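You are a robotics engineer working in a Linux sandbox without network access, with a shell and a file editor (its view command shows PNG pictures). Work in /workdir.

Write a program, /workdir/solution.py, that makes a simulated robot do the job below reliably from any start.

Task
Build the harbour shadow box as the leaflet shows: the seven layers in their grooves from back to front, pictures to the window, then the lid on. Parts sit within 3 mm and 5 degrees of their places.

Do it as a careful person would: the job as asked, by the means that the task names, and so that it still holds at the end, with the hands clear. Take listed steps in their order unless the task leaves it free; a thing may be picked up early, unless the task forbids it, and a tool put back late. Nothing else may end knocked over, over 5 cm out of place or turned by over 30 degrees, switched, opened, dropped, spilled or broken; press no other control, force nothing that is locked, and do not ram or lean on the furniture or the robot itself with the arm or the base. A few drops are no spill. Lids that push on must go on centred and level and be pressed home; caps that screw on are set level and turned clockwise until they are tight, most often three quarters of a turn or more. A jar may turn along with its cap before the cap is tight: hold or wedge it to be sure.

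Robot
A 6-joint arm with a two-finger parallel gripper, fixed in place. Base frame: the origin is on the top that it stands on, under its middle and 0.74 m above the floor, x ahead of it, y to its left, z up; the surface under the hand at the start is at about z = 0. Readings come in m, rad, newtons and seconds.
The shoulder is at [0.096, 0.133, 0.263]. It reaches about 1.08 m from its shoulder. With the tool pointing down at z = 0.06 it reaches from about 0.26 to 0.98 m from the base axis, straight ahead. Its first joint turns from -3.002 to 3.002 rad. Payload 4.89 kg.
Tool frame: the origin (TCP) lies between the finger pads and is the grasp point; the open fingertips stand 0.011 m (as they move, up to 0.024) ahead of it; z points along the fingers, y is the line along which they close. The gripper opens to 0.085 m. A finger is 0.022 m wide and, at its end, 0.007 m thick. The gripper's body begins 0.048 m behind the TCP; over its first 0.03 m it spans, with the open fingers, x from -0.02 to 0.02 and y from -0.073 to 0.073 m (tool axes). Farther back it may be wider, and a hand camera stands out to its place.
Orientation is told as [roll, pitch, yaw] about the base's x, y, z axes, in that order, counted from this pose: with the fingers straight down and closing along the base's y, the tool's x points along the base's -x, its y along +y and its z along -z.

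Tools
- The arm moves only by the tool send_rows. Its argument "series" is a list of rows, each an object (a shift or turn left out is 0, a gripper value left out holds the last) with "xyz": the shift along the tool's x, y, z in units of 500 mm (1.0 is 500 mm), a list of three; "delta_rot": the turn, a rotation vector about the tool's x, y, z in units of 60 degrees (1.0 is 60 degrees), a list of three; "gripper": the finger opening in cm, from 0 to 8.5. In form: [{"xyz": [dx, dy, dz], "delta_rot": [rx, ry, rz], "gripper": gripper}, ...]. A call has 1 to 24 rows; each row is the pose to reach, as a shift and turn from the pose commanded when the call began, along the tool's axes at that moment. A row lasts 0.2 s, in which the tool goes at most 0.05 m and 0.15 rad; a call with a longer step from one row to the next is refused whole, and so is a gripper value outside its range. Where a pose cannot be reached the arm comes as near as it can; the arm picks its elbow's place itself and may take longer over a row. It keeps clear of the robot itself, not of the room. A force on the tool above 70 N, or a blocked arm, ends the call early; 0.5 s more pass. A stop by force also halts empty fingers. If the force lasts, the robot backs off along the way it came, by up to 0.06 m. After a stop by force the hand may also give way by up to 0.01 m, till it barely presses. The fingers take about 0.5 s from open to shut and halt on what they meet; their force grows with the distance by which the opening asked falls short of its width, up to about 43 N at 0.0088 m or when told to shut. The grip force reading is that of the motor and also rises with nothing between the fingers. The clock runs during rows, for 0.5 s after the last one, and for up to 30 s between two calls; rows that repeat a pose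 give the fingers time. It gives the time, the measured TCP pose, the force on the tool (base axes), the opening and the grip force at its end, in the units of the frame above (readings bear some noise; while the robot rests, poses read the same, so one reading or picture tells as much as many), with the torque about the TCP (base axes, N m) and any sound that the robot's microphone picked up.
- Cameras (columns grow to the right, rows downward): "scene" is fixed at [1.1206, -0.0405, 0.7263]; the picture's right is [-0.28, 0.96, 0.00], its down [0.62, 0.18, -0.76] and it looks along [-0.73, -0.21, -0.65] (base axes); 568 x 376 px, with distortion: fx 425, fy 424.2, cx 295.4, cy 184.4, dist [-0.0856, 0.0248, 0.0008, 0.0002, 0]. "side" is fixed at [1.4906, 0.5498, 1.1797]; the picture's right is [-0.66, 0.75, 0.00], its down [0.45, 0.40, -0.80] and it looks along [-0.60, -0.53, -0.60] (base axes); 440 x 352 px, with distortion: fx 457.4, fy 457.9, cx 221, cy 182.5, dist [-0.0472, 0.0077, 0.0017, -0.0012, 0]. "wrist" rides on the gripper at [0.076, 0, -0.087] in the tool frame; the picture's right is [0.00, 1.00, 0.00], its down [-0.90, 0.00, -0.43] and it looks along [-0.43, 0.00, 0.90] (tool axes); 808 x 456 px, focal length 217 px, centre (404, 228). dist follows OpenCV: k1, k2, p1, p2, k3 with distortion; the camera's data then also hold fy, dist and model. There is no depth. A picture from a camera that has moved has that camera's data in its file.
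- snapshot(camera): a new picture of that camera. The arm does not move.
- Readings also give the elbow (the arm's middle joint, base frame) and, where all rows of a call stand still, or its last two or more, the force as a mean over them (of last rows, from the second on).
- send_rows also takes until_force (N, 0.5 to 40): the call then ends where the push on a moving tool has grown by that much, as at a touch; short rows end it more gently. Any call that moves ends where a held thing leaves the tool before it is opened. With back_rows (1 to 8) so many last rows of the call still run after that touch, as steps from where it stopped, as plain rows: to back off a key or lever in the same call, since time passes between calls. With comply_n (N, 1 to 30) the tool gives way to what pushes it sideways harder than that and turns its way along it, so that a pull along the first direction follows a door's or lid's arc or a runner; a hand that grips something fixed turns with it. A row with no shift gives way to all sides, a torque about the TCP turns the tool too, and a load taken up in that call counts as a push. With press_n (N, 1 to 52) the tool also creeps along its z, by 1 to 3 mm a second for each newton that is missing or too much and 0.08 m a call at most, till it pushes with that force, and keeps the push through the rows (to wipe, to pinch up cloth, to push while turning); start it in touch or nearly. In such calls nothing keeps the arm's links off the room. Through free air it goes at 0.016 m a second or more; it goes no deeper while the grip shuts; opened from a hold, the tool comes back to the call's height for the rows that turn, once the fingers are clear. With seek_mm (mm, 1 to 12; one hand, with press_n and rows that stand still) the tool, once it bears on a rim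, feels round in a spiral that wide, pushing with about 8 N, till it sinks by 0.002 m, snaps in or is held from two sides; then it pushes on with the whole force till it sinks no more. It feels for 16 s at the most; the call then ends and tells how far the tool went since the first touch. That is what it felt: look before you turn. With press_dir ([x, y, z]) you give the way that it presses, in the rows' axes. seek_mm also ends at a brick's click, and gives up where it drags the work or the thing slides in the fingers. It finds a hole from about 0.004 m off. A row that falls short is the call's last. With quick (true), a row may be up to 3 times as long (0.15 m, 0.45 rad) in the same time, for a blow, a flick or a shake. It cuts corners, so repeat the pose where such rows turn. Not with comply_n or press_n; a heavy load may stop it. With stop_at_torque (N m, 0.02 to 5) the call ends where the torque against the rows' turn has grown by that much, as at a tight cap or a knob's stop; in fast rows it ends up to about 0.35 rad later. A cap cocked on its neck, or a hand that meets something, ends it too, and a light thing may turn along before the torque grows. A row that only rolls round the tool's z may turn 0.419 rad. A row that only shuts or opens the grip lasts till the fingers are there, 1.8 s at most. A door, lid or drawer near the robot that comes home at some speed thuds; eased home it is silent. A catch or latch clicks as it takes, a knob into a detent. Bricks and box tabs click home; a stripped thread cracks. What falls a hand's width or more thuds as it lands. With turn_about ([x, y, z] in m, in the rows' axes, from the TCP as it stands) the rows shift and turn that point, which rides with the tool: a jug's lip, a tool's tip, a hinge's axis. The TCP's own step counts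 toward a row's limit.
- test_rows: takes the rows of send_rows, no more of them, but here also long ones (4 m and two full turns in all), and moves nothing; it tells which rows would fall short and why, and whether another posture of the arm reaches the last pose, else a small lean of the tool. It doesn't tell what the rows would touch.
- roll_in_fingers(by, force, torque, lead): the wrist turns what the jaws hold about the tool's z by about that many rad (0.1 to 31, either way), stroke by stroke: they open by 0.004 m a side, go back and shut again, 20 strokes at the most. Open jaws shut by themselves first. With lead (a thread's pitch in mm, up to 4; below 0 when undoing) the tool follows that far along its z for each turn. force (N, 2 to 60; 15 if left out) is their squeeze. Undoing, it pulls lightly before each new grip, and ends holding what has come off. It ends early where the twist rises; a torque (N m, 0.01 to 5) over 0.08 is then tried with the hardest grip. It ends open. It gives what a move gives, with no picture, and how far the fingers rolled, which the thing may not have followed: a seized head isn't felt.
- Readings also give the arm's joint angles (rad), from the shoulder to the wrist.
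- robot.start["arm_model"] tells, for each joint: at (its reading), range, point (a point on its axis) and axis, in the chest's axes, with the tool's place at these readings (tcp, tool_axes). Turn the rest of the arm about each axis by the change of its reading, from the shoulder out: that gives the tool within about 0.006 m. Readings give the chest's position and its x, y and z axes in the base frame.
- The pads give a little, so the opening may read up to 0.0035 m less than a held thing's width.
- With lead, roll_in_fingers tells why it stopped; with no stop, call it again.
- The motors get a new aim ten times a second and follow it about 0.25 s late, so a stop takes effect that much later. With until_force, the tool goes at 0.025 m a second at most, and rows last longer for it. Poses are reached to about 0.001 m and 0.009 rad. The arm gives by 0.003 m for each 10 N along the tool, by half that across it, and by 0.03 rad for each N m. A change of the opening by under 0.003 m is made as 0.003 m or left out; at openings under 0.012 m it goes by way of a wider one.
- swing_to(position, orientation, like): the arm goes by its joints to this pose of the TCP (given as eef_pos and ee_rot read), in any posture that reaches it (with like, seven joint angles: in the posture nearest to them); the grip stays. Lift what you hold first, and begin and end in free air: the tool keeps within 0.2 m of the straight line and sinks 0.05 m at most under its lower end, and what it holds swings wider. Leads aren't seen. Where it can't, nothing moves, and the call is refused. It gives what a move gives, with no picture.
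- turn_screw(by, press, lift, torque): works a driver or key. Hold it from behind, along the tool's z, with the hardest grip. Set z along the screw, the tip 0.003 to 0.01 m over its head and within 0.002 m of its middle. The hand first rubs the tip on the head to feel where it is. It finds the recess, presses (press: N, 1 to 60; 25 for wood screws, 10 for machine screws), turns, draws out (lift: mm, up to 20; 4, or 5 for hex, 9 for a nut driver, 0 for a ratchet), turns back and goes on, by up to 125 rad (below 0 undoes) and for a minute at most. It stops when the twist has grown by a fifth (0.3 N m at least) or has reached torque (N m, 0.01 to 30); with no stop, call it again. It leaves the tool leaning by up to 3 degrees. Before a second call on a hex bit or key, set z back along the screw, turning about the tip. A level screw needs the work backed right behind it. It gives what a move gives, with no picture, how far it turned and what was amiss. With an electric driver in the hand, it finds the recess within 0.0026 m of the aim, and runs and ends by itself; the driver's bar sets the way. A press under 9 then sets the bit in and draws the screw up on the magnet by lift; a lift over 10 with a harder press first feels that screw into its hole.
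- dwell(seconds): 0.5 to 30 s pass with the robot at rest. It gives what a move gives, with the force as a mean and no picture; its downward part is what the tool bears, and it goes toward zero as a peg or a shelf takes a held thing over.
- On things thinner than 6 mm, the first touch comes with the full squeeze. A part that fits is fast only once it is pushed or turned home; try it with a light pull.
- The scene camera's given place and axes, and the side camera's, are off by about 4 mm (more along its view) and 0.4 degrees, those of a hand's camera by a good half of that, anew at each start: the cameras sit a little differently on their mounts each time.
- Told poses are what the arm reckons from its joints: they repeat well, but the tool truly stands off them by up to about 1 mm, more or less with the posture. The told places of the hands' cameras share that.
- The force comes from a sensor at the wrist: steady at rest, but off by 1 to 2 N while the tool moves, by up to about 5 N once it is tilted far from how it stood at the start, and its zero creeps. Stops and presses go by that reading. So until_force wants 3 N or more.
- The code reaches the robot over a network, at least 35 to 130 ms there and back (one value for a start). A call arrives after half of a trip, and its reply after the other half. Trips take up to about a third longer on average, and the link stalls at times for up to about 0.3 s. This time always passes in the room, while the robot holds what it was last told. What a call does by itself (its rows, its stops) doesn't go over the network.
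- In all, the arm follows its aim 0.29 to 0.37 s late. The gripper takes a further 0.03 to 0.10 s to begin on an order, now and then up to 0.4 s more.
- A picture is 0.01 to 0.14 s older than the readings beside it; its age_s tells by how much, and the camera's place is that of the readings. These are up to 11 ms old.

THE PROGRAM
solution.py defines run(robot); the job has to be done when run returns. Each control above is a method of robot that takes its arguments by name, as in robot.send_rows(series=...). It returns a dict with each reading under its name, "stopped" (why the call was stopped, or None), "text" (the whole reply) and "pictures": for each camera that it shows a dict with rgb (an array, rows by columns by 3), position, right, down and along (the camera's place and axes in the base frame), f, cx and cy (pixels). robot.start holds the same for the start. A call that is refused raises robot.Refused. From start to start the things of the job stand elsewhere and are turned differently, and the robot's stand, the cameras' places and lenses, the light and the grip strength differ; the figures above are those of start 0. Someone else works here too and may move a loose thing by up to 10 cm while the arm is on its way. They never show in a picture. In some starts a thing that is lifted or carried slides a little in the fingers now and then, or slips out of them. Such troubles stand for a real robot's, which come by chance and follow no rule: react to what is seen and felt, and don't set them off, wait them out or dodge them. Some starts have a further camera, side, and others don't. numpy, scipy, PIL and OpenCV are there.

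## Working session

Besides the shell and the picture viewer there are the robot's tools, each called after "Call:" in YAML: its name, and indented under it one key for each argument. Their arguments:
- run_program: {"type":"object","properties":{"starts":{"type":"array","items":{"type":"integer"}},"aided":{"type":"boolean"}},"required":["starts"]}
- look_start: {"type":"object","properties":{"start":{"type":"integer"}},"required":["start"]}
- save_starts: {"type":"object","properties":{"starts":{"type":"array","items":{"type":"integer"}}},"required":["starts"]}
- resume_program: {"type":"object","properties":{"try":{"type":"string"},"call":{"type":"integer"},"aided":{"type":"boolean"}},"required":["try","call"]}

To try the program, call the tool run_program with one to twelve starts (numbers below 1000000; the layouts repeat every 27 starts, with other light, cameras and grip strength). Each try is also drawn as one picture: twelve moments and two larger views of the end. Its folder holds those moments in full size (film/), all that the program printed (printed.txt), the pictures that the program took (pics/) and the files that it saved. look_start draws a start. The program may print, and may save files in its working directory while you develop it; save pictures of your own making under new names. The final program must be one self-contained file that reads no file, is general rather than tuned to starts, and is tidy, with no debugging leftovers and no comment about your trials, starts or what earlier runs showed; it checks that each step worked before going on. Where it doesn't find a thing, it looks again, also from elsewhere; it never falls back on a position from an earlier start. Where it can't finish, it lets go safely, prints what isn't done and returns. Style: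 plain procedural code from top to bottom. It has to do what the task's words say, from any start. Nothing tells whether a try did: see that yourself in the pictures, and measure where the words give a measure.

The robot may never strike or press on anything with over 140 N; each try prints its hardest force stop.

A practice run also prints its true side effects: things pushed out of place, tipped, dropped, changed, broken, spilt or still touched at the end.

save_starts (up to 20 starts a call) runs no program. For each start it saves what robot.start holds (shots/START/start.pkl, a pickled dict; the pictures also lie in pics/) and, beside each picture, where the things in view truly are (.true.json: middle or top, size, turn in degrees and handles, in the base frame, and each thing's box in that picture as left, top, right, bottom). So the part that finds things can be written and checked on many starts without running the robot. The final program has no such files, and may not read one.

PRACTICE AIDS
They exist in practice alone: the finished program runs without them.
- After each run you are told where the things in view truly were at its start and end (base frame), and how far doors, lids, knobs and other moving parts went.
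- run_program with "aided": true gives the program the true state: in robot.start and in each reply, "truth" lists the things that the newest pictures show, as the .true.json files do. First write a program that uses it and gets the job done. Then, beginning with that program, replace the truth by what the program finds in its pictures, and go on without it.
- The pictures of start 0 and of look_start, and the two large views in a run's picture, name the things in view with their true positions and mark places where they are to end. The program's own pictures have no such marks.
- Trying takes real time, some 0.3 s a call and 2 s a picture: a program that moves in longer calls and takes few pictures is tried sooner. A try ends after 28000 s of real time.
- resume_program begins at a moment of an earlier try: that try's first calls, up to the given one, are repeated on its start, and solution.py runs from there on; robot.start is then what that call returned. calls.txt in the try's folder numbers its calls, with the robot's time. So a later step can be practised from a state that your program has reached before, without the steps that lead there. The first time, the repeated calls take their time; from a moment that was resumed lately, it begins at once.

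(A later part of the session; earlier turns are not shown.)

```bash
cd /workdir; cat src/50_layers.py src/60_lid.py src/90_run.py
```

```text
# ---------------------------------------------------------------- the layers

def grip_on_layer(job):
    """The tool's pose in the axes of a layer that it holds, with the camera on the robot's side of the case."""
    axes = FINGERS_DOWN if job.case[1][0, 0] > 0 else turn(UP * np.pi) @ FINGERS_DOWN
    return UP * (LAYER_HEIGHT / 2 + FINGERTIPS - GRIP_DEPTH), axes


def holds_layer(job):
    return 0.001 < job.reply["gripper_width"] < 0.0031


def look_at_layer(job, name):
    """The pose of a standing layer from two close views; None where it doesn't stand upright in its place."""
    layer = job.layers[name]
    top = placed(layer, UP * LAYER_HEIGHT / 2)
    axes = tool_axes(wrist_yaw(layer[1] @ grip_on_layer(job)[1]))
    views = [look_from(job, top + axes @ [-0.055, side, -0.107], axes)
             for side in sorted((-0.06, 0.06), key=lambda side: side * (top - job.aim[0]) @ axes[:, 1])]
    layer, share = fit_pose(views, layer, standing_model, [0.004, 0.004, 0.001, 0.03, 0.003, 0.02], (7, 3, 1.5), obstacles(job))
    front, back = face_colours(job, views, layer)
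    note("close", name, layer[0], turn_between(np.eye(3), layer[1]), share, front, back, paint_gap(front, back, name))
    return layer if share > 0.55 and paint_gap(front, back, name) < 0.55 and is_standing(job, layer) else None


def is_standing(job, layer):
    foot = layer[0][2] - LAYER_HEIGHT / 2 - (job.case[0][2] - CASE_HEIGHT)
    return layer[1][2, 2] > 0.998 and abs(foot) < 0.003


def locate_layer(job, name):
    """Looks where the layer last stood, then all over the mat and round it."""
    layer = look_at_layer(job, name) if name in job.layers else None
    for _ in range(3):
        if layer is None:
            views = [look_from(job, *first.tool) for first in job.first_views]
            job.layers = find_standing_layers(job, views, job.todo[:-1])
            layer = name in job.layers and look_at_layer(job, name) or find_fallen(job, name, views)
    if layer is None:
        raise GiveUp(f"the {name} layer was not found")
    job.last_known = layer
    return layer


def take_layer(job, layer):
    """Grips a standing layer by its top bar and lifts it out of its stand."""
    job.held = grip_on_layer(job)
    grasp = chained(layer, job.held)
    grasp = grasp[0], tool_axes(wrist_yaw(grasp[1]))
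    if move(job, *way_to(job, raised(grasp, GRIP_DEPTH + 0.012), CLEAR_HEIGHT), grip=0.025):
        return False
    if move(job, grasp, until_force=5):
        return False
    set_grip(job, 0)
    if not holds_layer(job):
        return False
    job.taken_from = grasp
    return not move(job, raised(grasp, 0.02), step=0.01) and holds_layer(job)


def over_case(job, spot, bottom, swing=0.0):
    """The tool's pose that has the held layer at this place in the case, its bottom edge this far above the rim."""
    return chained(chained(job.case, (np.array([*spot, bottom + LAYER_HEIGHT / 2]), turn(UP * swing))), job.held)


def slide_in_fingers(job, name):
    """Shows the held layer to the scene camera. Gives how far it has slid along its width, slid down and rolled."""
    x, y, _ = placed(inverse(job.case), job.scene_pose[0])
    facing = np.arctan2(-x, y)
    shown = over_case(job, (0, 0), 0.03, (facing + np.pi / 2) % np.pi - np.pi / 2)
    if not holds_layer(job) or move(job, *way_to(job, shown, shown[0][2]), step=0.035, rests=1):
        return 0, 0, 0
    view = snapshot(job, "scene")
    view.pose = job.scene_pose
    thought = chained(tool_pose(job), inverse(job.held))
    shift = best_shift(view, placed(thought, layer_edges(name)[0]), thought[1][:, [0, 2, 1]])
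    seen, share = fit_pose([view], (thought[0] + shift, thought[1]), partial(layer_model, name=name),
                           [0.003, 0.0003, 0.003, 0.002, 0.03, 0.002], (4, 2.5, 1.5))
    place, axes = chained(inverse(thought), seen)
    note("slide", place * 1000, axes[2, 0], share)
    spy_held(job, name, thought)
    return (place[0], -place[2], axes[2, 0]) if share > 0.5 else (0, 0, 0)


def lower_into_groove(job, entry, spot):
    """Dips the layer into the opening askew, where it has room, squares it up and lowers it into its groove."""
    by_wall = abs(spot[1]) > 2.5 * GROOVE_PITCH
    release = over_case(job, spot, SEATED_TOP - LAYER_HEIGHT + GRIP_DEPTH + (0.010 if by_wall else 0.004))
    trouble = (move(job, over_case(job, entry, 0.018, ENTRY_SWING))
               or move(job, over_case(job, entry, -0.0035, ENTRY_SWING), until_force=3.5)
               or move(job, over_case(job, spot, -0.0035), step=0.003, turn_step=0.05)
               or move(job, release, until_force=8))
    note("lowered", trouble, job.reply["eef_pos"], job.reply["ft_force"], job.reply["torque"])
    return job.aim[0][2] < release[0][2] + (0.07 if trouble == "slip" else 0.015)


def insert_layer(job, name, groove):
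    """Carries the held layer to its groove. Gives whether it went down into it, or slipped from the fingers before."""
    for attempt, aside in enumerate(((0, 0), (0, 0), (0.002, 0.001), (-0.002, -0.001), (0.002, -0.001), (-0.002, 0.001))):
        spot = np.add(aside, [0, (groove - 3) * GROOVE_PITCH])
        entry = np.clip(spot, -0.02, 0.02)
        if attempt and holds_layer(job):
            grip_anew(job, upright_on_rim(job, job.held)[0])
        along, down, roll = slide_in_fingers(job, name)
        hover = over_case(job, entry, 0.018, ENTRY_SWING)
        if not holds_layer(job) or move(job, *way_to(job, hover, hover[0][2]), rests=1) == "slip":
            return False
        if case_has_shifted(job, snapshot(job)) or not attempt and (abs(down) > 0.004 or abs(roll) > 0.025):
            continue
        if abs(along) > 0.0025:
            job.held = job.held[0] - [along, 0, 0], job.held[1]
        if lower_into_groove(job, entry, spot):
            return True
    raise GiveUp("a layer would not go into its groove")


def is_seated(job, name, groove):
    """Whether the layer's painted top edge shows at the height of a seated one all along its groove."""
    y = (groove - 3) * GROOVE_PITCH
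    axes = job.case[1] @ grip_on_layer(job)[1]
    view = look_from(job, placed(job.case, [0, y - 0.04, 0.075]) - 0.05 * axes[:, 0], axes)
    if case_has_shifted(job, view):
        return is_seated(job, name, groove)
    shares = []
    for aside in np.arange(-0.0015, 0.0016, 0.0005):
        edge = placed(job.case, [[x, y + aside, SEATED_TOP] for x in np.linspace(-0.066, 0.066, 30)])
        edge = edge[in_sight(view, edge)]
        own, behind = (read(view.rgb, project(view, edge - back * job.case[1][:, 1])) / job.wood for back in (0, 0.0025))
        painted = [colour_gap(colour, PAINTS[name], 0) < 0.3 for colour in own]
        shares.append(np.mean(painted & (np.linalg.norm(own - behind, axis=1) > 0.2)))
    note("seated", name, np.round(shares, 2))
    return max(shares) > 0.7


def seat_of(job, groove):
    return chained(job.case, (np.array([0, (groove - 3) * GROOVE_PITCH, SEATED_TOP - LAYER_HEIGHT / 2]), np.eye(3)))


def install_layer(job, name, groove):
    """Takes the layer from wherever it is, as often as it takes to get it seated."""
    job.last_known, tried = job.homes.get(name, seat_of(job, groove)), []
    for _ in range(10):
        layer = locate_layer(job, name)
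        spy_found(job, name, layer)
        in_groove = np.linalg.norm(layer[0] - seat_of(job, groove)[0]) < 0.005
        if not in_groove and (take_layer(job, layer) if is_standing(job, layer) else take_fallen(job, name, layer, tried)):
            in_groove = insert_layer(job, name, groove)
            job.last_known = chained(job.aim, inverse(job.held))
        set_grip(job, 0.012 if in_groove else AJAR)
        if in_groove and is_seated(job, name, groove):
            return
    raise GiveUp(f"the {name} layer could not be put in")


# ---------------------------------------------------------------- the lid

def holds_lid(job):
    return 0.015 < job.reply["gripper_width"] < 0.03


def look_at_lid(job, lid):
    """The lid's pose from two close views; None where it isn't there."""
    outward = np.arctan2(lid[0][1], lid[0][0])
    yaw = (yaw_of(lid[1]) - outward + np.pi / 2) % np.pi - np.pi / 2 + outward
    axes = tool_axes(yaw, LID_LEANS[0])
    spots = [lid[0] + turn(UP * yaw) @ [0.07, side, 0] for side in (-0.03, 0.03)]
    views = [look_from(job, *at_height((spot, axes), max(CLEAR_HEIGHT, lid[0][2] + 0.08))) for spot in spots]
    boxes = obstacles(job) if lid[0][2] < job.case[0][2] - 0.02 else []
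    lid, share = fit_pose(views, lid, lid_model, [0.004, 0.004, 0.003, 0.02, 0.02, 0.03], (6, 3, 1.5), boxes)
    note("lid close", lid[0], turn_between(np.eye(3), lid[1]), share)
    return lid if share > 0.45 and knob_shows(views, lid, boxes) else None


def locate_lid(job):
    for attempt in range(3):
        lid = job.lid and look_at_lid(job, job.lid)
        if lid is not None:
            return lid
        job.lid = find_lid(job, survey(job, 0.025 * attempt))
    raise GiveUp("the lid was not found")


def way_out(job, lid, tool):
    """The shortest level shift that takes the lid from under the robot's base plate and keeps it off the case."""
    outline = placed(lid, spread(LID_LINES, 12, 0).reshape(-1, 3))
    shifts = plane_grid((0, 0), 0.2, 0.0, 0.01).reshape(-1, 3)
    for shift in shifts[np.argsort(np.linalg.norm(shifts, axis=1))]:
        swept = outline + np.linspace(0, 1, 12)[:, None, None] * shift
        if gap_to(swept[-1] * [1, 1, 0] + UP * BASE_PLATE[0][2], BASE_PLATE).min() > 0.009 and (
                np.linalg.norm(shift) < 0.005 or
                gap_to(swept, case_box(job.case)).min() > 0.02
                and elbow_is_clear(job, at_height((tool[0] + shift, tool[1]), CLEAR_HEIGHT + 0.02))
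                and in_reach(job, (tool[0] + shift, tool[1]))):
            note("way out", shift)
            return shift
    raise GiveUp("the lid cannot be got from under the robot's base")


def plan_lid_grip(job, lid):
    """The tool's pose for a grip on the knob that the arm can reach with the hand clear of everything."""
    boxes = surroundings(job, "lid")
    outward = lid[1] @ turn(UP * np.pi * (lid[1][0, 0] < 0))
    for swing, lean in product((0, -0.5, 0.5, -1, 1, -1.5, 1.5), LID_LEANS):
        axes = outward @ tool_axes(swing, lean)
        grasp = placed(lid, UP * (0.004 + 0.011 * abs(sin(lean)))) - FINGERTIPS * axes[:, 2], axes
        way = [raised((grasp[0] + 0.035 * lid[1][:, 2], axes), height) for height in (0.11, 0.07, 0.03, 0)] + [grasp]
        if (min(hand_room(way, boxes, LID_OPENING)) > 0.004 and all(elbow_is_clear(job, tool) for tool in way[::2])
                and in_reach(job, *way, raised(grasp, -0.005))):
            note("lid grip", swing, lean)
            return grasp
    raise GiveUp("the lid lies where the hand cannot get at it")


def take_lid(job, lid):
    """Grips the lid by its knob and lifts it."""
    grasp = plan_lid_grip(job, lid)
    if move(job, *way_to(job, (grasp[0] + 0.035 * lid[1][:, 2], grasp[1]), CLEAR_HEIGHT), grip=LID_OPENING, step=0.03):
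        return False
    move(job, grasp, until_force=6)
    set_grip(job, 0)
    if not holds_lid(job):
        return False
    job.held = chained(inverse(lid), tool_pose(job))
    lifted = raised(grasp, 0.03)
    return not move(job, lifted, (lifted[0] + way_out(job, lid, lifted), grasp[1]), step=0.012)


def set_lid_on_case(job):
    """Lowers the held lid into the opening and presses it home."""
    held = job.held
    lid = chained(job.aim, inverse(held))
    flip = turn(UP * np.pi * (lid[1][:, 0] @ job.case[1][:, 0] < 0))
    seat = chained(job.case, (UP * (LID_TOP - LID_PLUG), flip))
    hover = raised(chained(seat, held), 0.03)
    if move(job, *way_to(job, hover, hover[0][2]), step=0.03, rests=1) or not holds_lid(job):
        return
    view = snapshot(job)
    lid, share = fit_pose([view], chained(tool_pose(job), inverse(held)), lid_model,
                          [0.003, 0.001, 0.003, 0.002, 0.004, 0.02], (8, 4, 1.5))
    seen = chained(inverse(lid), tool_pose(job))
    note("lid in hand", (seen[0] - held[0]) * 1000, turn_between(held[1], seen[1]), share)
    if share > 0.4:
        held = seen
    home = chained(seat, held)
    if move(job, raised(home, 0.012), step=0.02):
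        return
    move(job, raised(home, -0.008), until_force=10)
    note("lid down", (tool_pose(job)[0] - home[0]) * 1000, job.reply["ft_force"], job.reply["torque"])
    job.lid = seat


def install_lid(job):
    for _ in range(5):
        job.lid = locate_lid(job)
        spy_lid(job)
        if take_lid(job, job.lid):
            set_lid_on_case(job)
        set_grip(job, LID_OPENING)
        lid = look_at_lid(job, job.lid)
        if lid is not None:
            corners = placed(inverse(job.case), placed(lid, LID_LINES[:, 0]))
            misses = np.abs(corners) - [CASE_LENGTH / 2, CASE_DEPTH / 2, LID_TOP - LID_PLUG]
            note("lid misses", misses.T * 1000)
            if np.abs(misses).max() < 0.0028:
                return
    raise GiveUp("the lid could not be put on")


# ---------------------------------------------------------------- the job

def let_go_safely(job):
    """Sets whatever is in the fingers down where it was taken from."""
    if job.taken_from and (holds_layer(job) or holds_lid(job)):
        move(job, *way_to(job, raised(job.taken_from, 0.03), job.taken_from[0][2] + 0.16), step=0.03)
        move(job, job.taken_from, until_force=4)
        set_grip(job, job.reply["gripper_width"] + 0.02)


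def run(robot):
    job = SimpleNamespace(robot=robot, reply=robot.start, mount=np.zeros(6), taken_from=None, searches=0,
                          todo=[*PAINTS, "lid"])
    job.aim = tool_pose(job)
    try:
        set_grip(job, 0.025)
        find_parts(job, find_case(job))
        for groove, name in enumerate(PAINTS):
            install_layer(job, name, groove)
            job.todo.remove(name)
        install_lid(job)
        print("The shadow box is built.")
    except (GiveUp, robot.Refused) as trouble:
        let_go_safely(job)
        print(f"Stopped: {trouble}. Not done: {', '.join(job.todo)}.")
    move(job, at_height(job.aim, max(job.aim[0][2], LOOK_HEIGHT)))
```

```bash
cd /workdir; cat src/55_fallen.py
```

```text
# ---------------------------------------------------------------- layers that have fallen

def case_walls(job):
    walls = [np.vstack([outer, inner - UP * CASE_HEIGHT]) for outer, inner in zip(RIM_LINES[:4], RIM_LINES[4:])]
    return [(placed(job.case, (wall.max(0) + wall.min(0)) / 2), job.case[1], np.ptp(wall, axis=0) / 2) for wall in walls]


def surroundings(job, name):
    """Boxes for all that the hand has to keep off while it takes up the named part."""
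    wall = placed(job.leaflet, [0, LEAFLET_HEIGHT / 2, 0]), turn(UP * yaw_of(job.leaflet[1]))
    boxes = [BASE_PLATE, (-UP, np.eye(3), np.array([3, 3, 1])), (*at_height(job.mat, 0), np.array([*MAT_HALF + 0.005, MAT_THICKNESS])),
             (*raised(job.case, -CASE_HEIGHT), np.array([CASE_LENGTH / 2 + 0.008, CASE_DEPTH / 2 + 0.008, 0.008])),
             (placed(job.leaflet, -0.1 * UP), job.leaflet[1], np.array([LEAFLET_WIDTH / 2, LEAFLET_HEIGHT / 2, 0.1])),
             (placed(wall, [0, 0.52, 0]), wall[1], np.array([3, 0.5, 3])), *case_walls(job)]
    for groove, other in enumerate(PAINTS):
        if other not in job.todo:
            boxes.append(layer_box(seat_of(job, groove)))
        elif other != name and other in job.layers:
            boxes.append(layer_box(job.layers[other], 0.008))
    boxes += [(at_height(home, MAT_THICKNESS + STAND_SIZE[2] / 2)[0], turn(UP * yaw_of(home[1])), STAND_SIZE / 2) for home in job.homes.values()]
    if job.lid and name != "lid":
        boxes += [(*raised(job.lid, -LID_TOP / 2), np.array([CASE_LENGTH, CASE_DEPTH, LID_TOP]) / 2),
                  (*job.lid, np.array([0.012, 0.012, KNOB_HEIGHT]))]
    return boxes


def gaps_to(points, boxes):
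    return np.min([gap_to(points, box) for box in boxes], axis=0)


def hand_room(tools, boxes, opening=AJAR):
    """The least gaps that the fingers and the rest of the hand have to the boxes, over these poses of the tool."""
    points = np.vstack([FINGER_POINTS, HAND_BALLS[:, :3]])
    points[:, 1] += np.clip(points[:, 1] / AJAR, -0.5, 0.5) * (opening - AJAR)
    gaps = gaps_to(np.array([placed(tool, points) for tool in tools]), boxes)
    return gaps[:, :len(FINGER_POINTS)].min(), (gaps[:, len(FINGER_POINTS):] - HAND_BALLS[:, 3]).min()


def tool_at(tips, closing, pointing):
    return tips - FINGERTIPS * pointing, np.stack([np.cross(closing, pointing), closing, pointing], axis=1)


def bar_middles(name):
    """Points on the middle lines of the bars that frame a layer's opening, each with the direction across its bar."""
    lines, outward = layer_edges(name)
    for line, across in zip(lines[4:], outward[4:]):
        length = np.linalg.norm(line[1] - line[0])
        width = np.abs(across) @ [LAYER_WIDTH / 2, 0, LAYER_HEIGHT / 2] + line[0] @ across
        for spot in spread(line, int((length - 0.013) / 0.01), 0.012 / length):
            yield spot - across * width / 2, across


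def bar_grips(name, layer):
    """Grips on a frame's bar by its two cut edges, one finger dipping into the opening."""
    upper = np.array([0, np.sign(layer[1][2, 1]), 0])
    for (spot, across), lean, dip, flip in product(bar_middles(name), np.radians(np.arange(-56, 57, 8)), (0.007, 0.002), (1, -1)):
        if dip > 0.005 or abs(lean) < 0.15:
            closing = flip * across
            pointing = turn(closing * lean) @ -upper
            lowest = np.sign(lean) * np.cross(closing, pointing) * np.sign(np.cross(closing, pointing) @ -upper * lean)
            slope = abs(np.tan(lean)) + 1e-6
            wetted = min(dip / slope, 0.022 / cos(lean) - dip * slope) + dip * slope
            corner = spot + upper * (LAYER_THICKNESS / 2 - dip) + unit(lowest - upper * (lowest @ upper)) * (wetted / 2 - dip * slope)
            held = tool_at(corner - 0.011 * lowest, closing, pointing)
            yield SimpleNamespace(by_bar=True, held=held, path=[chained(layer, held)], ajar=False, opening=AJAR,
                                  finger_room=0.001 if dip > 0.005 else -0.001, cost=1.0 + 0.4 * abs(lean) + 0.3 * (dip < 0.005))


def face_grips(layer):
    """Grips on the faces at the top edge or a side edge. Where the hand has no room along the layer, it comes at
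    a tilt, and on the path its lower finger raises the layer about a hinge edge until it lies along the fingers."""
    upper = np.array([0, np.sign(layer[1][2, 1]), 0])
    middles = LAYER_LINES.mean(axis=1)
    lowest = placed(layer, middles)[:, 2].argmin()
    pad = np.array([(x, 0, FINGERTIPS - back) for x in (-0.011, 0, 0.011) for back in np.arange(0, 0.03, 0.001)])
    flat = abs(layer[1][2, 1]) > 0.9
    for edge, slant, overlap, flip in product((1, 2, 3), np.radians(np.arange(-60, 61, 15)), (0.014, 0.01), (1, -1)):
        hinge = (edge + 2) % 4 if flat else lowest
        pointing = turn(upper * slant) @ -LAYER_OUTWARD[edge]
        if pointing[2] > 0.01:
            continue
        for spot in spread(LAYER_LINES[edge], 9, 0.14):
            held = tool_at(spot + pointing * overlap, flip * upper, pointing)
            covered = placed(held, pad)
            spans = (covered[gap_to(covered, layer_box(ORIGIN)) < 0] - spot) @ LAYER_OUTWARD[hinge]
            for tilt in np.radians(np.arange(0, 51 if hinge != edge else 1, 10)):
                axis = np.cross(upper, LAYER_OUTWARD[hinge]) * tilt
                low, high = np.tan(tilt) * np.array([spans.min(), spans.max()])
                if high - low > AJAR - 0.007:
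                    break
                ajar = tilt > 0 and not flat
                aside, stays = (low, AJAR / 2 - 0.001) if ajar else ((low + high) / 2, 0)
                path = [chained(layer, (middles[hinge] + turn(axis * share) @ (spot - middles[hinge])
                                        + turn(axis) @ (held[0] - spot + upper * (aside * (1 - share) + stays - 0.003 * (ajar and not share))),
                                        turn(axis) @ held[1]))
                        for share in ((0, 0.1, 0.5, 1) if tilt else (0,))]
                cost = (1.5 * (edge != 2) + 0.3 * (tilt > 0) + 1.2 * tilt + 0.6 * abs(slant) + 0.3 * (overlap < 0.012)
                        + 4 * np.linalg.norm(spot - middles[edge]) + 0.1 * (held[1][0, 0] > 0))
                for opening in (AJAR,) if tilt else (AJAR, AJAR / 2):
                    yield SimpleNamespace(by_bar=False, held=held, path=path, ajar=ajar, opening=opening,
                                          finger_room=0.001, cost=cost + 0.4 * (opening < AJAR))


def outward_case(job):
    """The case's pose, turned if need be so that its length points away from the robot."""
    return job.case[0], job.case[1] @ turn(UP * np.pi * (job.case[1][0, 0] < 0))


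def flat_on_rim(job, held):
    """The tool's pose that lays a layer held by a bar on the case's rim, its top edge jutting out."""
    upper = -np.sign(held[1][1, 2])
    axes = turn(UP * -0.58) @ np.array([[-upper, 0, 0], [0, 0, 1], [0, upper, 0]])
    return chained(chained(outward_case(job), (np.array([0.025, 0.034, LAYER_THICKNESS / 2]), axes)), held)


def upright_on_rim(job, held):
    """The tool's poses that stand a layer held by its faces across the case's rim, the handiest first."""
    poses = [chained(chained(job.case, (UP * LAYER_HEIGHT / 2, turn(UP * swing))), held)
             for swing in (0.95, -0.95, np.pi + 0.95, np.pi - 0.95)]
    return sorted(poses, key=lambda pose: abs(wrist_yaw(pose[1]) - 0.2))


def walk_to_top(held):
    """The tool's way, in a layer's axes, from a grip on its faces to the middle of its top edge."""
    closing = np.array([0, np.sign(held[1][1, 1]), 0])
    x, _, z = placed(held, UP * FINGERTIPS)
    corner = np.array([np.sign(x) * (LAYER_WIDTH / 2 - 0.02), 0, LAYER_HEIGHT / 2 - 0.02])
    path = [backed(held, -0.008), tool_at(corner, closing, unit(-UP - [np.sign(x), 0, 0])),
            tool_at(UP * (LAYER_HEIGHT / 2 - GRIP_DEPTH), closing, -UP)]
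    return path if LAYER_WIDTH / 2 - abs(x) < LAYER_HEIGHT / 2 - z else path[2:]


def backed(tool, distance):
    return tool[0] - distance * tool[1][:, 2], tool[1]


def way_round(start, end, pivot=np.zeros(3)):
    """Up, across by way of fingers down, and down again; on high the tool turns about the pivot, given in its axes."""
    first, last = (tool_axes(wrist_yaw(pose[1])) for pose in (start, end))
    turns = [start[1], turn(turn_between(start[1], first) / 2) @ start[1], first,
             tool_axes((wrist_yaw(first) + wrist_yaw(last)) / 2), last, turn(turn_between(last, end[1]) / 2) @ last, end[1]]
    places = np.linspace(placed(start, pivot), placed(end, pivot), len(turns)) * [1, 1, 0] + UP * TURNING_HEIGHT
    return [(place - axes @ pivot, axes) for place, axes in zip(places, turns)] + [end]


def arm_is_clear(job, tool, boxes, held=None):
    """Whether elbow and wrist keep off the surroundings, and a held layer keeps off the arm."""
    joints = joint_places(job, tool)
    links = spread(np.array([joints[[1, 3]], joints[[3, 4]]]), 8).reshape(-1, 3)
    return (joints[3, 0] > ELBOW_LIMIT and gaps_to(np.vstack([joints[4:6], links[8:]]), boxes).min() > 0.06
            and (held is None or gap_to(links, layer_box(chained(tool, inverse(held)))).min() > 0.085))


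def can_carry(job, grip, boxes):
    """Whether the arm can take a layer with this grip, bring it to its rest on the rim and go on from there."""
    reach = way_round(job.aim, grip.start) + [grip.path[0]]
    carry = [grip.path[-1]] + way_round(grip.path[-1], grip.rest, inverse(grip.held)[0])
    onward = [nudged(grip.rest, np.array([0, 0, 0, 0, 0, roll])) for roll in (0.2, -0.2)]
    if not grip.by_bar:
        onward += [chained(chained(grip.rest, inverse(grip.held)), tool) for tool in walk_to_top(grip.held)]
    return (hand_room(onward, boxes)[1] > 0.003 and all(arm_is_clear(job, tool, boxes) for tool in reach[:3:-1])
            and all(arm_is_clear(job, tool, boxes, grip.held) for tool in carry[::-1]) and in_reach(job, *reach, *carry, *onward))


def plan_grip(job, name, layer, tried):
    """The easiest grip that the arm can reach with the hand clear of everything, if possible away from those tried."""
    boxes = surroundings(job, name)
    grips = []
    for grip in (*bar_grips(name, layer), *face_grips(layer)):
        grasp = grip.path[0]
        if grasp[1][2, 2] > 0.1 or not -3.6 < wrist_yaw(grasp[1]) < 1.85:
            continue
        grip.start = backed(grasp, 0.035)
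        fingers, hand = hand_room([backed(grasp, back) for back in (0.02, 0.01, 0)] + [grip.start], boxes, grip.opening)
        if fingers > grip.finger_room and hand > 0.002:
            descent = [raised(grip.start, height) for height in np.arange(0.015, 0.12, 0.015)]
            hand = min(hand, hand_room([grasp], [layer_box(layer)])[1], *hand_room(descent, boxes + [layer_box(layer)]),
                       hand_room(grip.path[-1:], boxes, grip.opening)[1])
            grip.cost += 60 * max(0.012 - hand, 0) + 60 * max(0.004 - fingers, 0)
            grip.cost += 0.6 * sum(np.linalg.norm(grasp[0] - place) < 0.025 for place in tried)
            grip.room = fingers, hand
            grips += [grip] * int(hand > 0.002)
    for k, grip in enumerate(sorted(grips, key=lambda grip: grip.cost)[:200]):
        for grip.rest in [flat_on_rim(job, grip.held)] if grip.by_bar else upright_on_rim(job, grip.held):
            if can_carry(job, grip, boxes):
                note("RECOVER grip", len(grips), k, "bar" if grip.by_bar else len(grip.path), grip.cost, np.array(grip.room) * 1000, placed(grip.held, UP * FINGERTIPS), grip.held[1][:, 2], grip.path[0][1][:, 2], wrist_yaw(grip.path[0][1]), wrist_yaw(grip.rest[1]))
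                return grip
    raise GiveUp(f"the {name} layer lies where the hand cannot get at it")


def way_clear(job, name, held, rises):
    """The rise and level shift after which a held layer can be lifted straight up with the least brushing against things."""
    outline = placed(chained(job.aim, inverse(held)), spread(LAYER_LINES, 30, 0).reshape(-1, 3))
    boxes = surroundings(job, name)
    near = [box for box in boxes if gap_to(outline[:, None] + UP * np.arange(0, 0.15, 0.03)[:, None], box).min() < 0.08]

    def gaps_after(steps):
        return np.array([gap_to(outline + np.array(steps)[:, None], box).min(axis=1) for box in near])

    def brushing(shift):
        aside = [UP * shift[2] * share for share in (0.5, 1)] + [shift * [share, share, 1] for share in np.linspace(0.15, 1, 7)]
        upward = [shift + UP * lift for lift in np.arange(0.01, 0.13, 0.01)]
        room = np.array(hand_room([(job.aim[0] + step, job.aim[1]) for step in aside + upward], boxes, 0.01))
        closer = np.hstack([at_first - gaps_after(aside), 0.004 - gaps_after(upward)])
        return (np.maximum(closer, 0).sum() + 40 * np.maximum(closer - 0.006, 0).sum()
                + 10 * np.maximum(0.002 - room, 0).sum() + 0.2 * np.linalg.norm(shift[:2]))

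    at_first = np.minimum(gaps_after([np.zeros(3)]) + 0.004, 0.004)
    return min(np.concatenate([plane_grid((0, 0), 0.048, rise, 0.008).reshape(-1, 3) for rise in rises]), key=brushing)


def lift_clear(job, name, held):
    """Draws the held layer out from among things and lifts it. Where it catches, it goes on from there another way."""
    for rises in ((0.006, 0.02, 0.035), (0.02,), (0.0,), (0.02,)):
        shift = way_clear(job, name, held, rises)
        clear = job.aim[0] + shift, job.aim[1]
        trouble = move(job, raised(job.aim, shift[2]), clear, raised(clear, 0.05), until_force=6)
        note("RECOVER clear", shift * 1000, trouble, (job.aim[0] - clear[0]) * 1000, job.reply["ft_force"])
        if trouble != "touch":
            return not trouble
    return False


def take_up(job, name, grip):
    """Takes a fallen layer with this grip and brings it over the case's rim."""
    if move(job, *way_round(job.aim, grip.start), grip=grip.opening, step=0.03, turn_step=0.1):
        return False
    trouble = move(job, backed(grip.path[0], -0.005 * (grip.finger_room < 0)), until_force=3.5)
    short = (grip.path[0][0] - job.aim[0]) @ job.aim[1][:, 2]
    note("RECOVER at grasp", trouble, short * 1000, job.reply["ft_force"])
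    if short > 0.006:
        return False
    if move(job, *grip.path[1:], **({"until_force": 4} if grip.ajar else {"grip": 0, "step": 0.02})):
        return False
    if grip.by_bar:
        grip.held = backed(grip.held, short)
    before = job.aim
    move(job, grip=0, rests=8, comply_n=3)
    job.aim, width = tool_pose(job), job.reply["gripper_width"]
    note("RECOVER shut", width, job.reply["ft_force"], job.reply["torque"], (job.aim[0] - before[0]) * 1000, turn_between(before[1], job.aim[1]))
    if not (0.007 < width < 0.017 if grip.by_bar else 0.001 < width < 0.006):
        return False
    if not lift_clear(job, name, grip.held):
        return False
    carry = way_round(job.aim, raised(grip.rest, 0.03), inverse(grip.held)[0])
    return not move(job, *carry, step=0.03, turn_step=0.1) and job.reply["gripper_width"] > 0.001


def back_off(job, opening):
    """Opens the fingers a little, draws them back and brings the hand upright above everything."""
    set_grip(job, opening)
    out = backed(job.aim, 0.03)
    move(job, out, step=0.015)
    move(job, *way_round(out, (at_height(out, TURNING_HEIGHT)[0], tool_axes(wrist_yaw(out[1]))))[:3], step=0.03)


def grip_anew(job, rest):
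    """Stands the layer on the case's rim, which levels it, and slides the loosened fingers to the middle of its top edge."""
    walk, layer = walk_to_top(job.held), chained(rest, inverse(job.held))
    if (move(job, *way_to(job, raised(rest, 0.03), rest[0][2] + 0.03), step=0.02) != "slip"
            and move(job, raised(rest, -0.004), until_force=5) != "slip"):
        note("RECOVER stood", (job.aim[0] - rest[0]) * 1000, job.reply["ft_force"], job.reply["torque"])
        set_grip(job, 0.006)
        move(job, *(chained(layer, tool) for tool in walk), step=0.01, turn_step=0.08)
        set_grip(job, 0)
        job.held = walk[-1]


def take_fallen(job, name, layer, tried):
    """Gets a fallen layer into the usual grip, and gives whether it has. One that can only be taken by a bar
    is laid on the case's rim instead, where the fingers can get at its faces the next time."""
    grip = plan_grip(job, name, layer, tried)
    if take_up(job, name, grip):
        job.held = grip.held
        if grip.by_bar:
            trouble = move(job, raised(grip.rest, -0.004), until_force=3.5)
            note("RECOVER laid", trouble, (job.aim[0] - grip.rest[0]) * 1000, job.reply["ft_force"], job.reply["torque"])
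        else:
            grip_anew(job, grip.rest)
            if holds_layer(job):
                return True
    else:
        tried.append(grip.path[0][0])
    job.last_known = chained(job.aim, inverse(grip.held))
    back_off(job, grip.opening)
    return False
```

```bash
cd /workdir; cat dev/t34.py dev/t36.py dev/x8.py dev/devnote.py dev/build.sh dev/lg2.sh dev/ed.py; cat dev/off.py; ls runs | tail -30; nproc; free -m
```

```text
exec(open('/workdir/dev/drops.py').read()); QUIET[0]=True
def FALL(pat): return sorted(glob.glob(f'/workdir/runs/{pat}/fallen*.pkl'),key=lambda p:(p.split('/')[-2],int(p.split('_')[-1][:-4])))
def loadf(p):
    keep,name,views,nears,r,t=pickle.load(open(p,'rb')); job=SimpleNamespace(**keep); job.mat=job.mat[0] if isinstance(job.mat[0],tuple) else job.mat
    for v in views+sum(nears,[]): v.slopes=slopes_of(v.rgb)
    job.robot=SimpleNamespace(start=pickle.load(open('/workdir/shots/0/start.pkl','rb')))
    return job,name,views,nears,r,t
def refind(p):
    global look_near
    job,name,views,nears,r,t=loadf(p); it=iter(nears+nears[-1:])
    look_near=lambda job,layer: next(it)
    t0=time.time(); n=find_fallen(job,name,views)
    f=lambda r: 'None' if r is None else f"{np.round((np.array(t['centre'])-r[0])@r[1]*1000)} {(TP(t)[1]*r[1]).sum(0)[1:]}"
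    print(p[14:-4],name,t['tilt'],'was',f(r),'now',f(n),'%.0fs'%(time.time()-t0))
    return job,name,n
in_reach=lambda job,*p: True
if __name__=='__main__' and sys.argv[1:]:
    ps=FALL(sys.argv[1])
    for i in map(int,sys.argv[2:]) if sys.argv[2:] else range(len(ps)):
        job,name,n=refind(ps[i])
        if n is not None:
            QUIET[0]=False
            try:
                g=plan_grip(job,name,n,[]); job.aim=g.path[-1]; t0=time.time(); print('    opening',g.opening,way_clear(job,name,g.held,(0.006,0.02,0.035))*1000,time.time()-t0)
            except GiveUp as e: print(e)
            QUIET[0]=True
exec(open('/workdir/dev/t34.py').read().split("if __name__")[0])
for i in map(int,sys.argv[1:]):
    job,views,T=load(DROPS[i]); gone=[n for n in PAINTS if n not in job.todo or n in T]
    for n in T: job.layers.pop(n,None)
    n=list(T)[-1]; tr=T[n]; job.last_known=job.homes[n]
    maps=[changes_in(job,v,f,gone) for v,f in zip(views,job.first_views)]
    for v,m in zip(views,maps): keep_new_edges(v,m)
    t=time.time(); f=best_fallen(job,n,views,maps,[job.last_known]); r=f.pose
    print(i,n,tr['tilt'],np.round((np.array(tr['centre'])-r[0])@r[1]*1000),(TP(tr)[1]*r[1]).sum(0)[1:],'w %.2f'%r[1][0,0],'%.2f'%f.share,np.array(f.more),'%.0fs'%(time.time()-t))


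N_LAYERS, P_LID = 2, 0.8
_find_fallen, _look_near, _take_layer, _take_lid, _find_lid = find_fallen, look_near, take_layer, take_lid, find_lid
PLAN = {}
DUMP = {}


def arm_drop(job, name):
    if not PLAN:
        rng = np.random.default_rng(int(job.robot.start["pictures"]["scene"]["rgb"].sum()))
        PLAN.update(rng=rng, names=[str(n) for n in rng.choice(list(PAINTS), N_LAYERS, replace=False)] + ["lid"] * int(rng.random() < P_LID), call=None)
        note("PLAN", *PLAN["names"])
        inner = job.robot._robot.send_rows

        def send_rows(series, **kw):
            if PLAN["call"] is not None:
                PLAN["call"] -= 1
                if PLAN["call"] == 0:
                    PLAN["call"] = None
                    at = int(PLAN["rng"].integers(0, max(len(series) - 1, 1)))
                    series = [dict(row, gripper=0 if k < at else PLAN["open"]) for k, row in enumerate((series + series[-1:])[:at + 2])]
                    r = dict(inner(series=series[:24]))
                    r["stopped"] = f"stopped in row {at}: SELF DROP the held thing left the tool"
                    r["gripper_width"] = 0.0
                    return r
            return inner(series=series, **kw)

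        job.robot._robot = Passing(job.robot._robot, send_rows)
    if name in PLAN["names"]:
        PLAN["names"].remove(name)
        PLAN["open"] = 3.2 if name == "lid" else 0.7
        PLAN["call"] = 1 if name == "lid" else int(PLAN["rng"].choice([1, 2, 4, 5], p=[0.64, 0.12, 0.04, 0.2]))


class Passing:
    def __init__(self, robot, send_rows):
        self._inner, self.send_rows = robot, send_rows

    def __getattr__(self, name):
        return getattr(self._inner, name)


def take_layer(job, layer):
    ok = _take_layer(job, layer)
    if ok:
        arm_drop(job, job.todo[0])
    return ok


def take_lid(job, lid):
    ok = _take_lid(job, lid)
    if ok:
        arm_drop(job, "lid")
    return ok


def strip(views):
    return [SimpleNamespace(**{**vars(v), "slopes": None}) for v in views]


def look_near(job, layer):
    views = _look_near(job, layer)
    DUMP["near"].append(strip(views))
    return views


def find_fallen(job, name, views):
    import pickle
    DUMP["near"] = []
    keep = {k: v for k, v in vars(job).items() if k not in ("robot", "reply")}
    k = CLOCK[1]
    r = _find_fallen(job, name, views)
    pickle.dump((keep, name, strip(views), DUMP["near"], r, truth_now(job, name)), open(f"fallen_{k}.pkl", "wb"))
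    return r


def find_lid(job, views):
    import pickle
    r = _find_lid(job, views)
    if job.todo == ["lid"]:
        t = truth_now(job, "lid")
        note("   TRUE lid lies", t and (t["centre"], t["yaw"], t["tilt"], t["foot_top_z"]), "found", r and r[0])
        pickle.dump(({k: v for k, v in vars(job).items() if k not in ("robot", "reply")}, strip(views), r, t), open(f"lid_{CLOCK[1]}.pkl", "wb"))
    return r


def note(*items):
    with open("log.txt", "a") as f:
        print(f"[{CLOCK[0]:.0f}|{CLOCK[1]}|{CLOCK[2]}]", *[np.array2string(np.asarray(x), precision=4, suppress_small=True, max_line_width=200) if isinstance(x, (np.ndarray, list)) else round(float(x), 3) if isinstance(x, (float, np.floating)) else x for x in items], file=f)


CLOCK = [0.0, 0, 0]
_run = run


class Spy:
    def __init__(self, robot):
        self._robot = robot
        self.start = robot.start
        self.Refused = robot.Refused

    def __getattr__(self, name):
        def call(**kw):
            r = getattr(self._robot, name)(**kw)
            CLOCK[1] += 1
            if name == "snapshot":
                CLOCK[2] += 1
            CLOCK[0] = r.get("time_s", CLOCK[0])
            if name == "send_rows" and (r["stopped"] or "out of reach" in r["text"]):
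                note("STOP", r["eef_pos"], r["ee_rot"], r["ft_force"], r["gripper_width"], r["grip_force"], (r["stopped"] or "reach " + r["text"][r["text"].index("out of reach"):].replace("\n", " ") + str(r["joint angles"]))[:60 if r["stopped"] else 300])
            if name == "test_rows" and "fall short" in r["text"]:
                note("TEST", len(kw["series"]), r["text"].replace("\n", " ")[:130])
            if "leant" in r.get("text", "") or r.get("elbow", [0])[0] < -0.08:
                note("Error LEANT", r["eef_pos"], r["elbow"], [l for l in r["text"].splitlines() if "leant" in l])
            return r
        return call


def run(robot):
    import traceback
    try:
        _run(Spy(robot))
    except Exception:
        note(traceback.format_exc())
        print("EXCEPTION")


def save_state(job, tag="state"):
    import pickle
    keep = {k: v for k, v in vars(job).items() if k not in ("robot", "reply")}
    pickle.dump((CLOCK[1], keep), open(f"{tag}_{CLOCK[1]}.pkl", "wb"))


def true_of(job, name, camera="scene"):
    for cam in (camera, "wrist"):
        for t in job.robot.snapshot(camera=cam).get("truth", []):
            if name in t["name"]:
                return t


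AIDED = [False]


def truth_now(job, name):
    if "truth" not in job.robot.start:
        return None
    for t in job.reply.get("truth") or []:
        pass
    return true_of(job, name)


def TP(t):
    R = turn(UP * np.radians(t["yaw"])) @ turn([np.radians(t["tilt"]), 0, 0])
    return np.array(t["centre"], float), np.stack([-R[:, 0], R[:, 2], R[:, 1]], 1)


def spy_held(job, name, thought):
    t = truth_now(job, name)
    if t:
        note("   TRUE slide", (np.array(t["centre"]) - thought[0]) @ thought[1] * 1000, t["foot_top_z"][1] - t["foot_top_z"][0], t["tilt"], TP(t)[1][:, 1] @ thought[1][:, 1])


def spy_found(job, name, layer):
    if is_standing(job, layer):
        return
    t = truth_now(job, name)
    if t:
        note("   TRUE found", name, t["centre"], t["yaw"], t["tilt"], t["foot_top_z"], "off", (np.array(t["centre"]) - layer[0]) @ layer[1] * 1000, "n,u", (TP(t)[1] * layer[1]).sum(0)[1:])


def spy_lid(job):
    t = truth_now(job, "lid")
    if t:
        note("   TRUE lid", t["centre"], t["yaw"], t["tilt"], t["foot_top_z"], "seen", job.lid[0], job.lid[1][:, 2])
#!/bin/bash
cd /workdir
cat src/*.py dev/devnote.py $1 > solution.py
python3 -m py_compile solution.py && wc -l solution.py
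rm -rf __pycache__
#!/bin/bash
# usage: lg2.sh RUNDIRGLOB PATTERN
for r in /workdir/runs/$1; do echo == $(basename $r); python3 - $r/log.txt "$2" <<'PY'
import sys,re
for l in open(sys.argv[1]):
    if 'stopped in row 1: the force' in l or not re.search(sys.argv[2],l): continue
    l=re.sub(r'(\.\d\d\d)\d+',r'\1',l.rstrip()); l=re.sub(r'\s+',' ',l); l=re.sub(r'(\d\.\d)\d\d(?=[ \]])',lambda m:m[0] if m[0][0]=='0' else m[1],l)
    l=re.sub(r'^\[(\d+)\|(\d+)\|(\d+)\]',r'\2|\3',l).replace('[ ','[').replace(' ]',']').replace('0.','.')
    l=re.sub(r'stopped in row (\d+): the held thing left the tool.*',r'SLIP row \1',l)
    print(l.replace('RECOVER ','').replace('stopped in ','')[:260 if "reach" in l else 170])
PY
done
def sub(f,a,b):
    s=open('/workdir/src/'+f).read(); assert a in s,(f,a); open('/workdir/src/'+f,'w').write(s.replace(a,b))
def between(f,a,b,new):
    s=open('/workdir/src/'+f).read(); i=s.index(a); j=s.index(b,i) if b else len(s); open('/workdir/src/'+f,'w').write(s[:i]+new+s[j:])
import sys,glob,pickle,time,numpy as np,cv2
sys.path.insert(0,'/workdir/dev')
from vis import tile
src=''.join(open(f).read() for f in sorted(glob.glob('/workdir/src/*.py')))
exec(compile(src,'src','exec'),globals())
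np.set_printoptions(precision=2,suppress=True,linewidth=160)
def P(run,n): return pickle.load(open(f'{run}/{n}.pkl','rb'))
def V(run,n,mount=np.zeros(6)): return make_view(P(run,n),True,mount)
def TR(run,ns):
    T={}
    for n in ns:
        for t in P(run,n)['truth']: T[t['name'].replace(' layer','').replace('shadow box ','')]=t
    return T
RUNS=['/workdir/runs/005_start2']+sorted(glob.glob('/workdir/runs/008_*'))
QUIET=[False]
def note(*items):
    if not QUIET[0]: print('   ',*[np.round(x,3) if isinstance(x,(np.ndarray,float,np.floating)) else x for x in items])
import json
from PIL import Image
def PIC(path):
    d=json.load(open(path[:-4]+'.json')); d['rgb']=np.array(Image.open(path).convert('RGB')); return d
def PICS(run,cam='wrist'): return sorted(glob.glob(f'{run}/pics/*_{cam}.png'))[1:]
import re
def MOUNT(run):
    for l in open(run+'/log.txt'):
        if 'calibrated' in l: r=np.array([float(x) for x in re.findall(r'\[([^\]]*)\]',l)[1].split()])/1000
    return r
def SNAP(run,k,m=None):
    ps=[p for p in sorted(glob.glob(run+'/pics/*.png')) if not p.split('/')[-1].startswith('000')]
    p=ps[k-1]; return make_view(PIC(p),'wrist' in p,MOUNT(run) if m is None else m)
def TOOL(v):
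    cam=np.array([[0,-.9,-.43],[1,0,0],[0,-.43,.9]]); cam/=np.linalg.norm(cam,axis=0)
    R=v.told[1]@cam.T; return v.told[0]-R@CAMERA_IN_TOOL,R
023_start3
024_start7
025_start1
026_start3
027_start7
028_start7
029_start7
030_start7
031_start7
032_start8
033_start9
034_start6
035_start30
035_start31
035_start32
035_start33
035_start35
035_start36
035_start37
035_start38
035_start39
035_start40
036_start43
036_start44
036_start45
036_start46
037_start47
037_start48
037_start49
037_start50
2
               total        used        free      shared  buff/cache   available
Mem:            3984         342        3255          13         618        3642
Swap:              0           0           0
```

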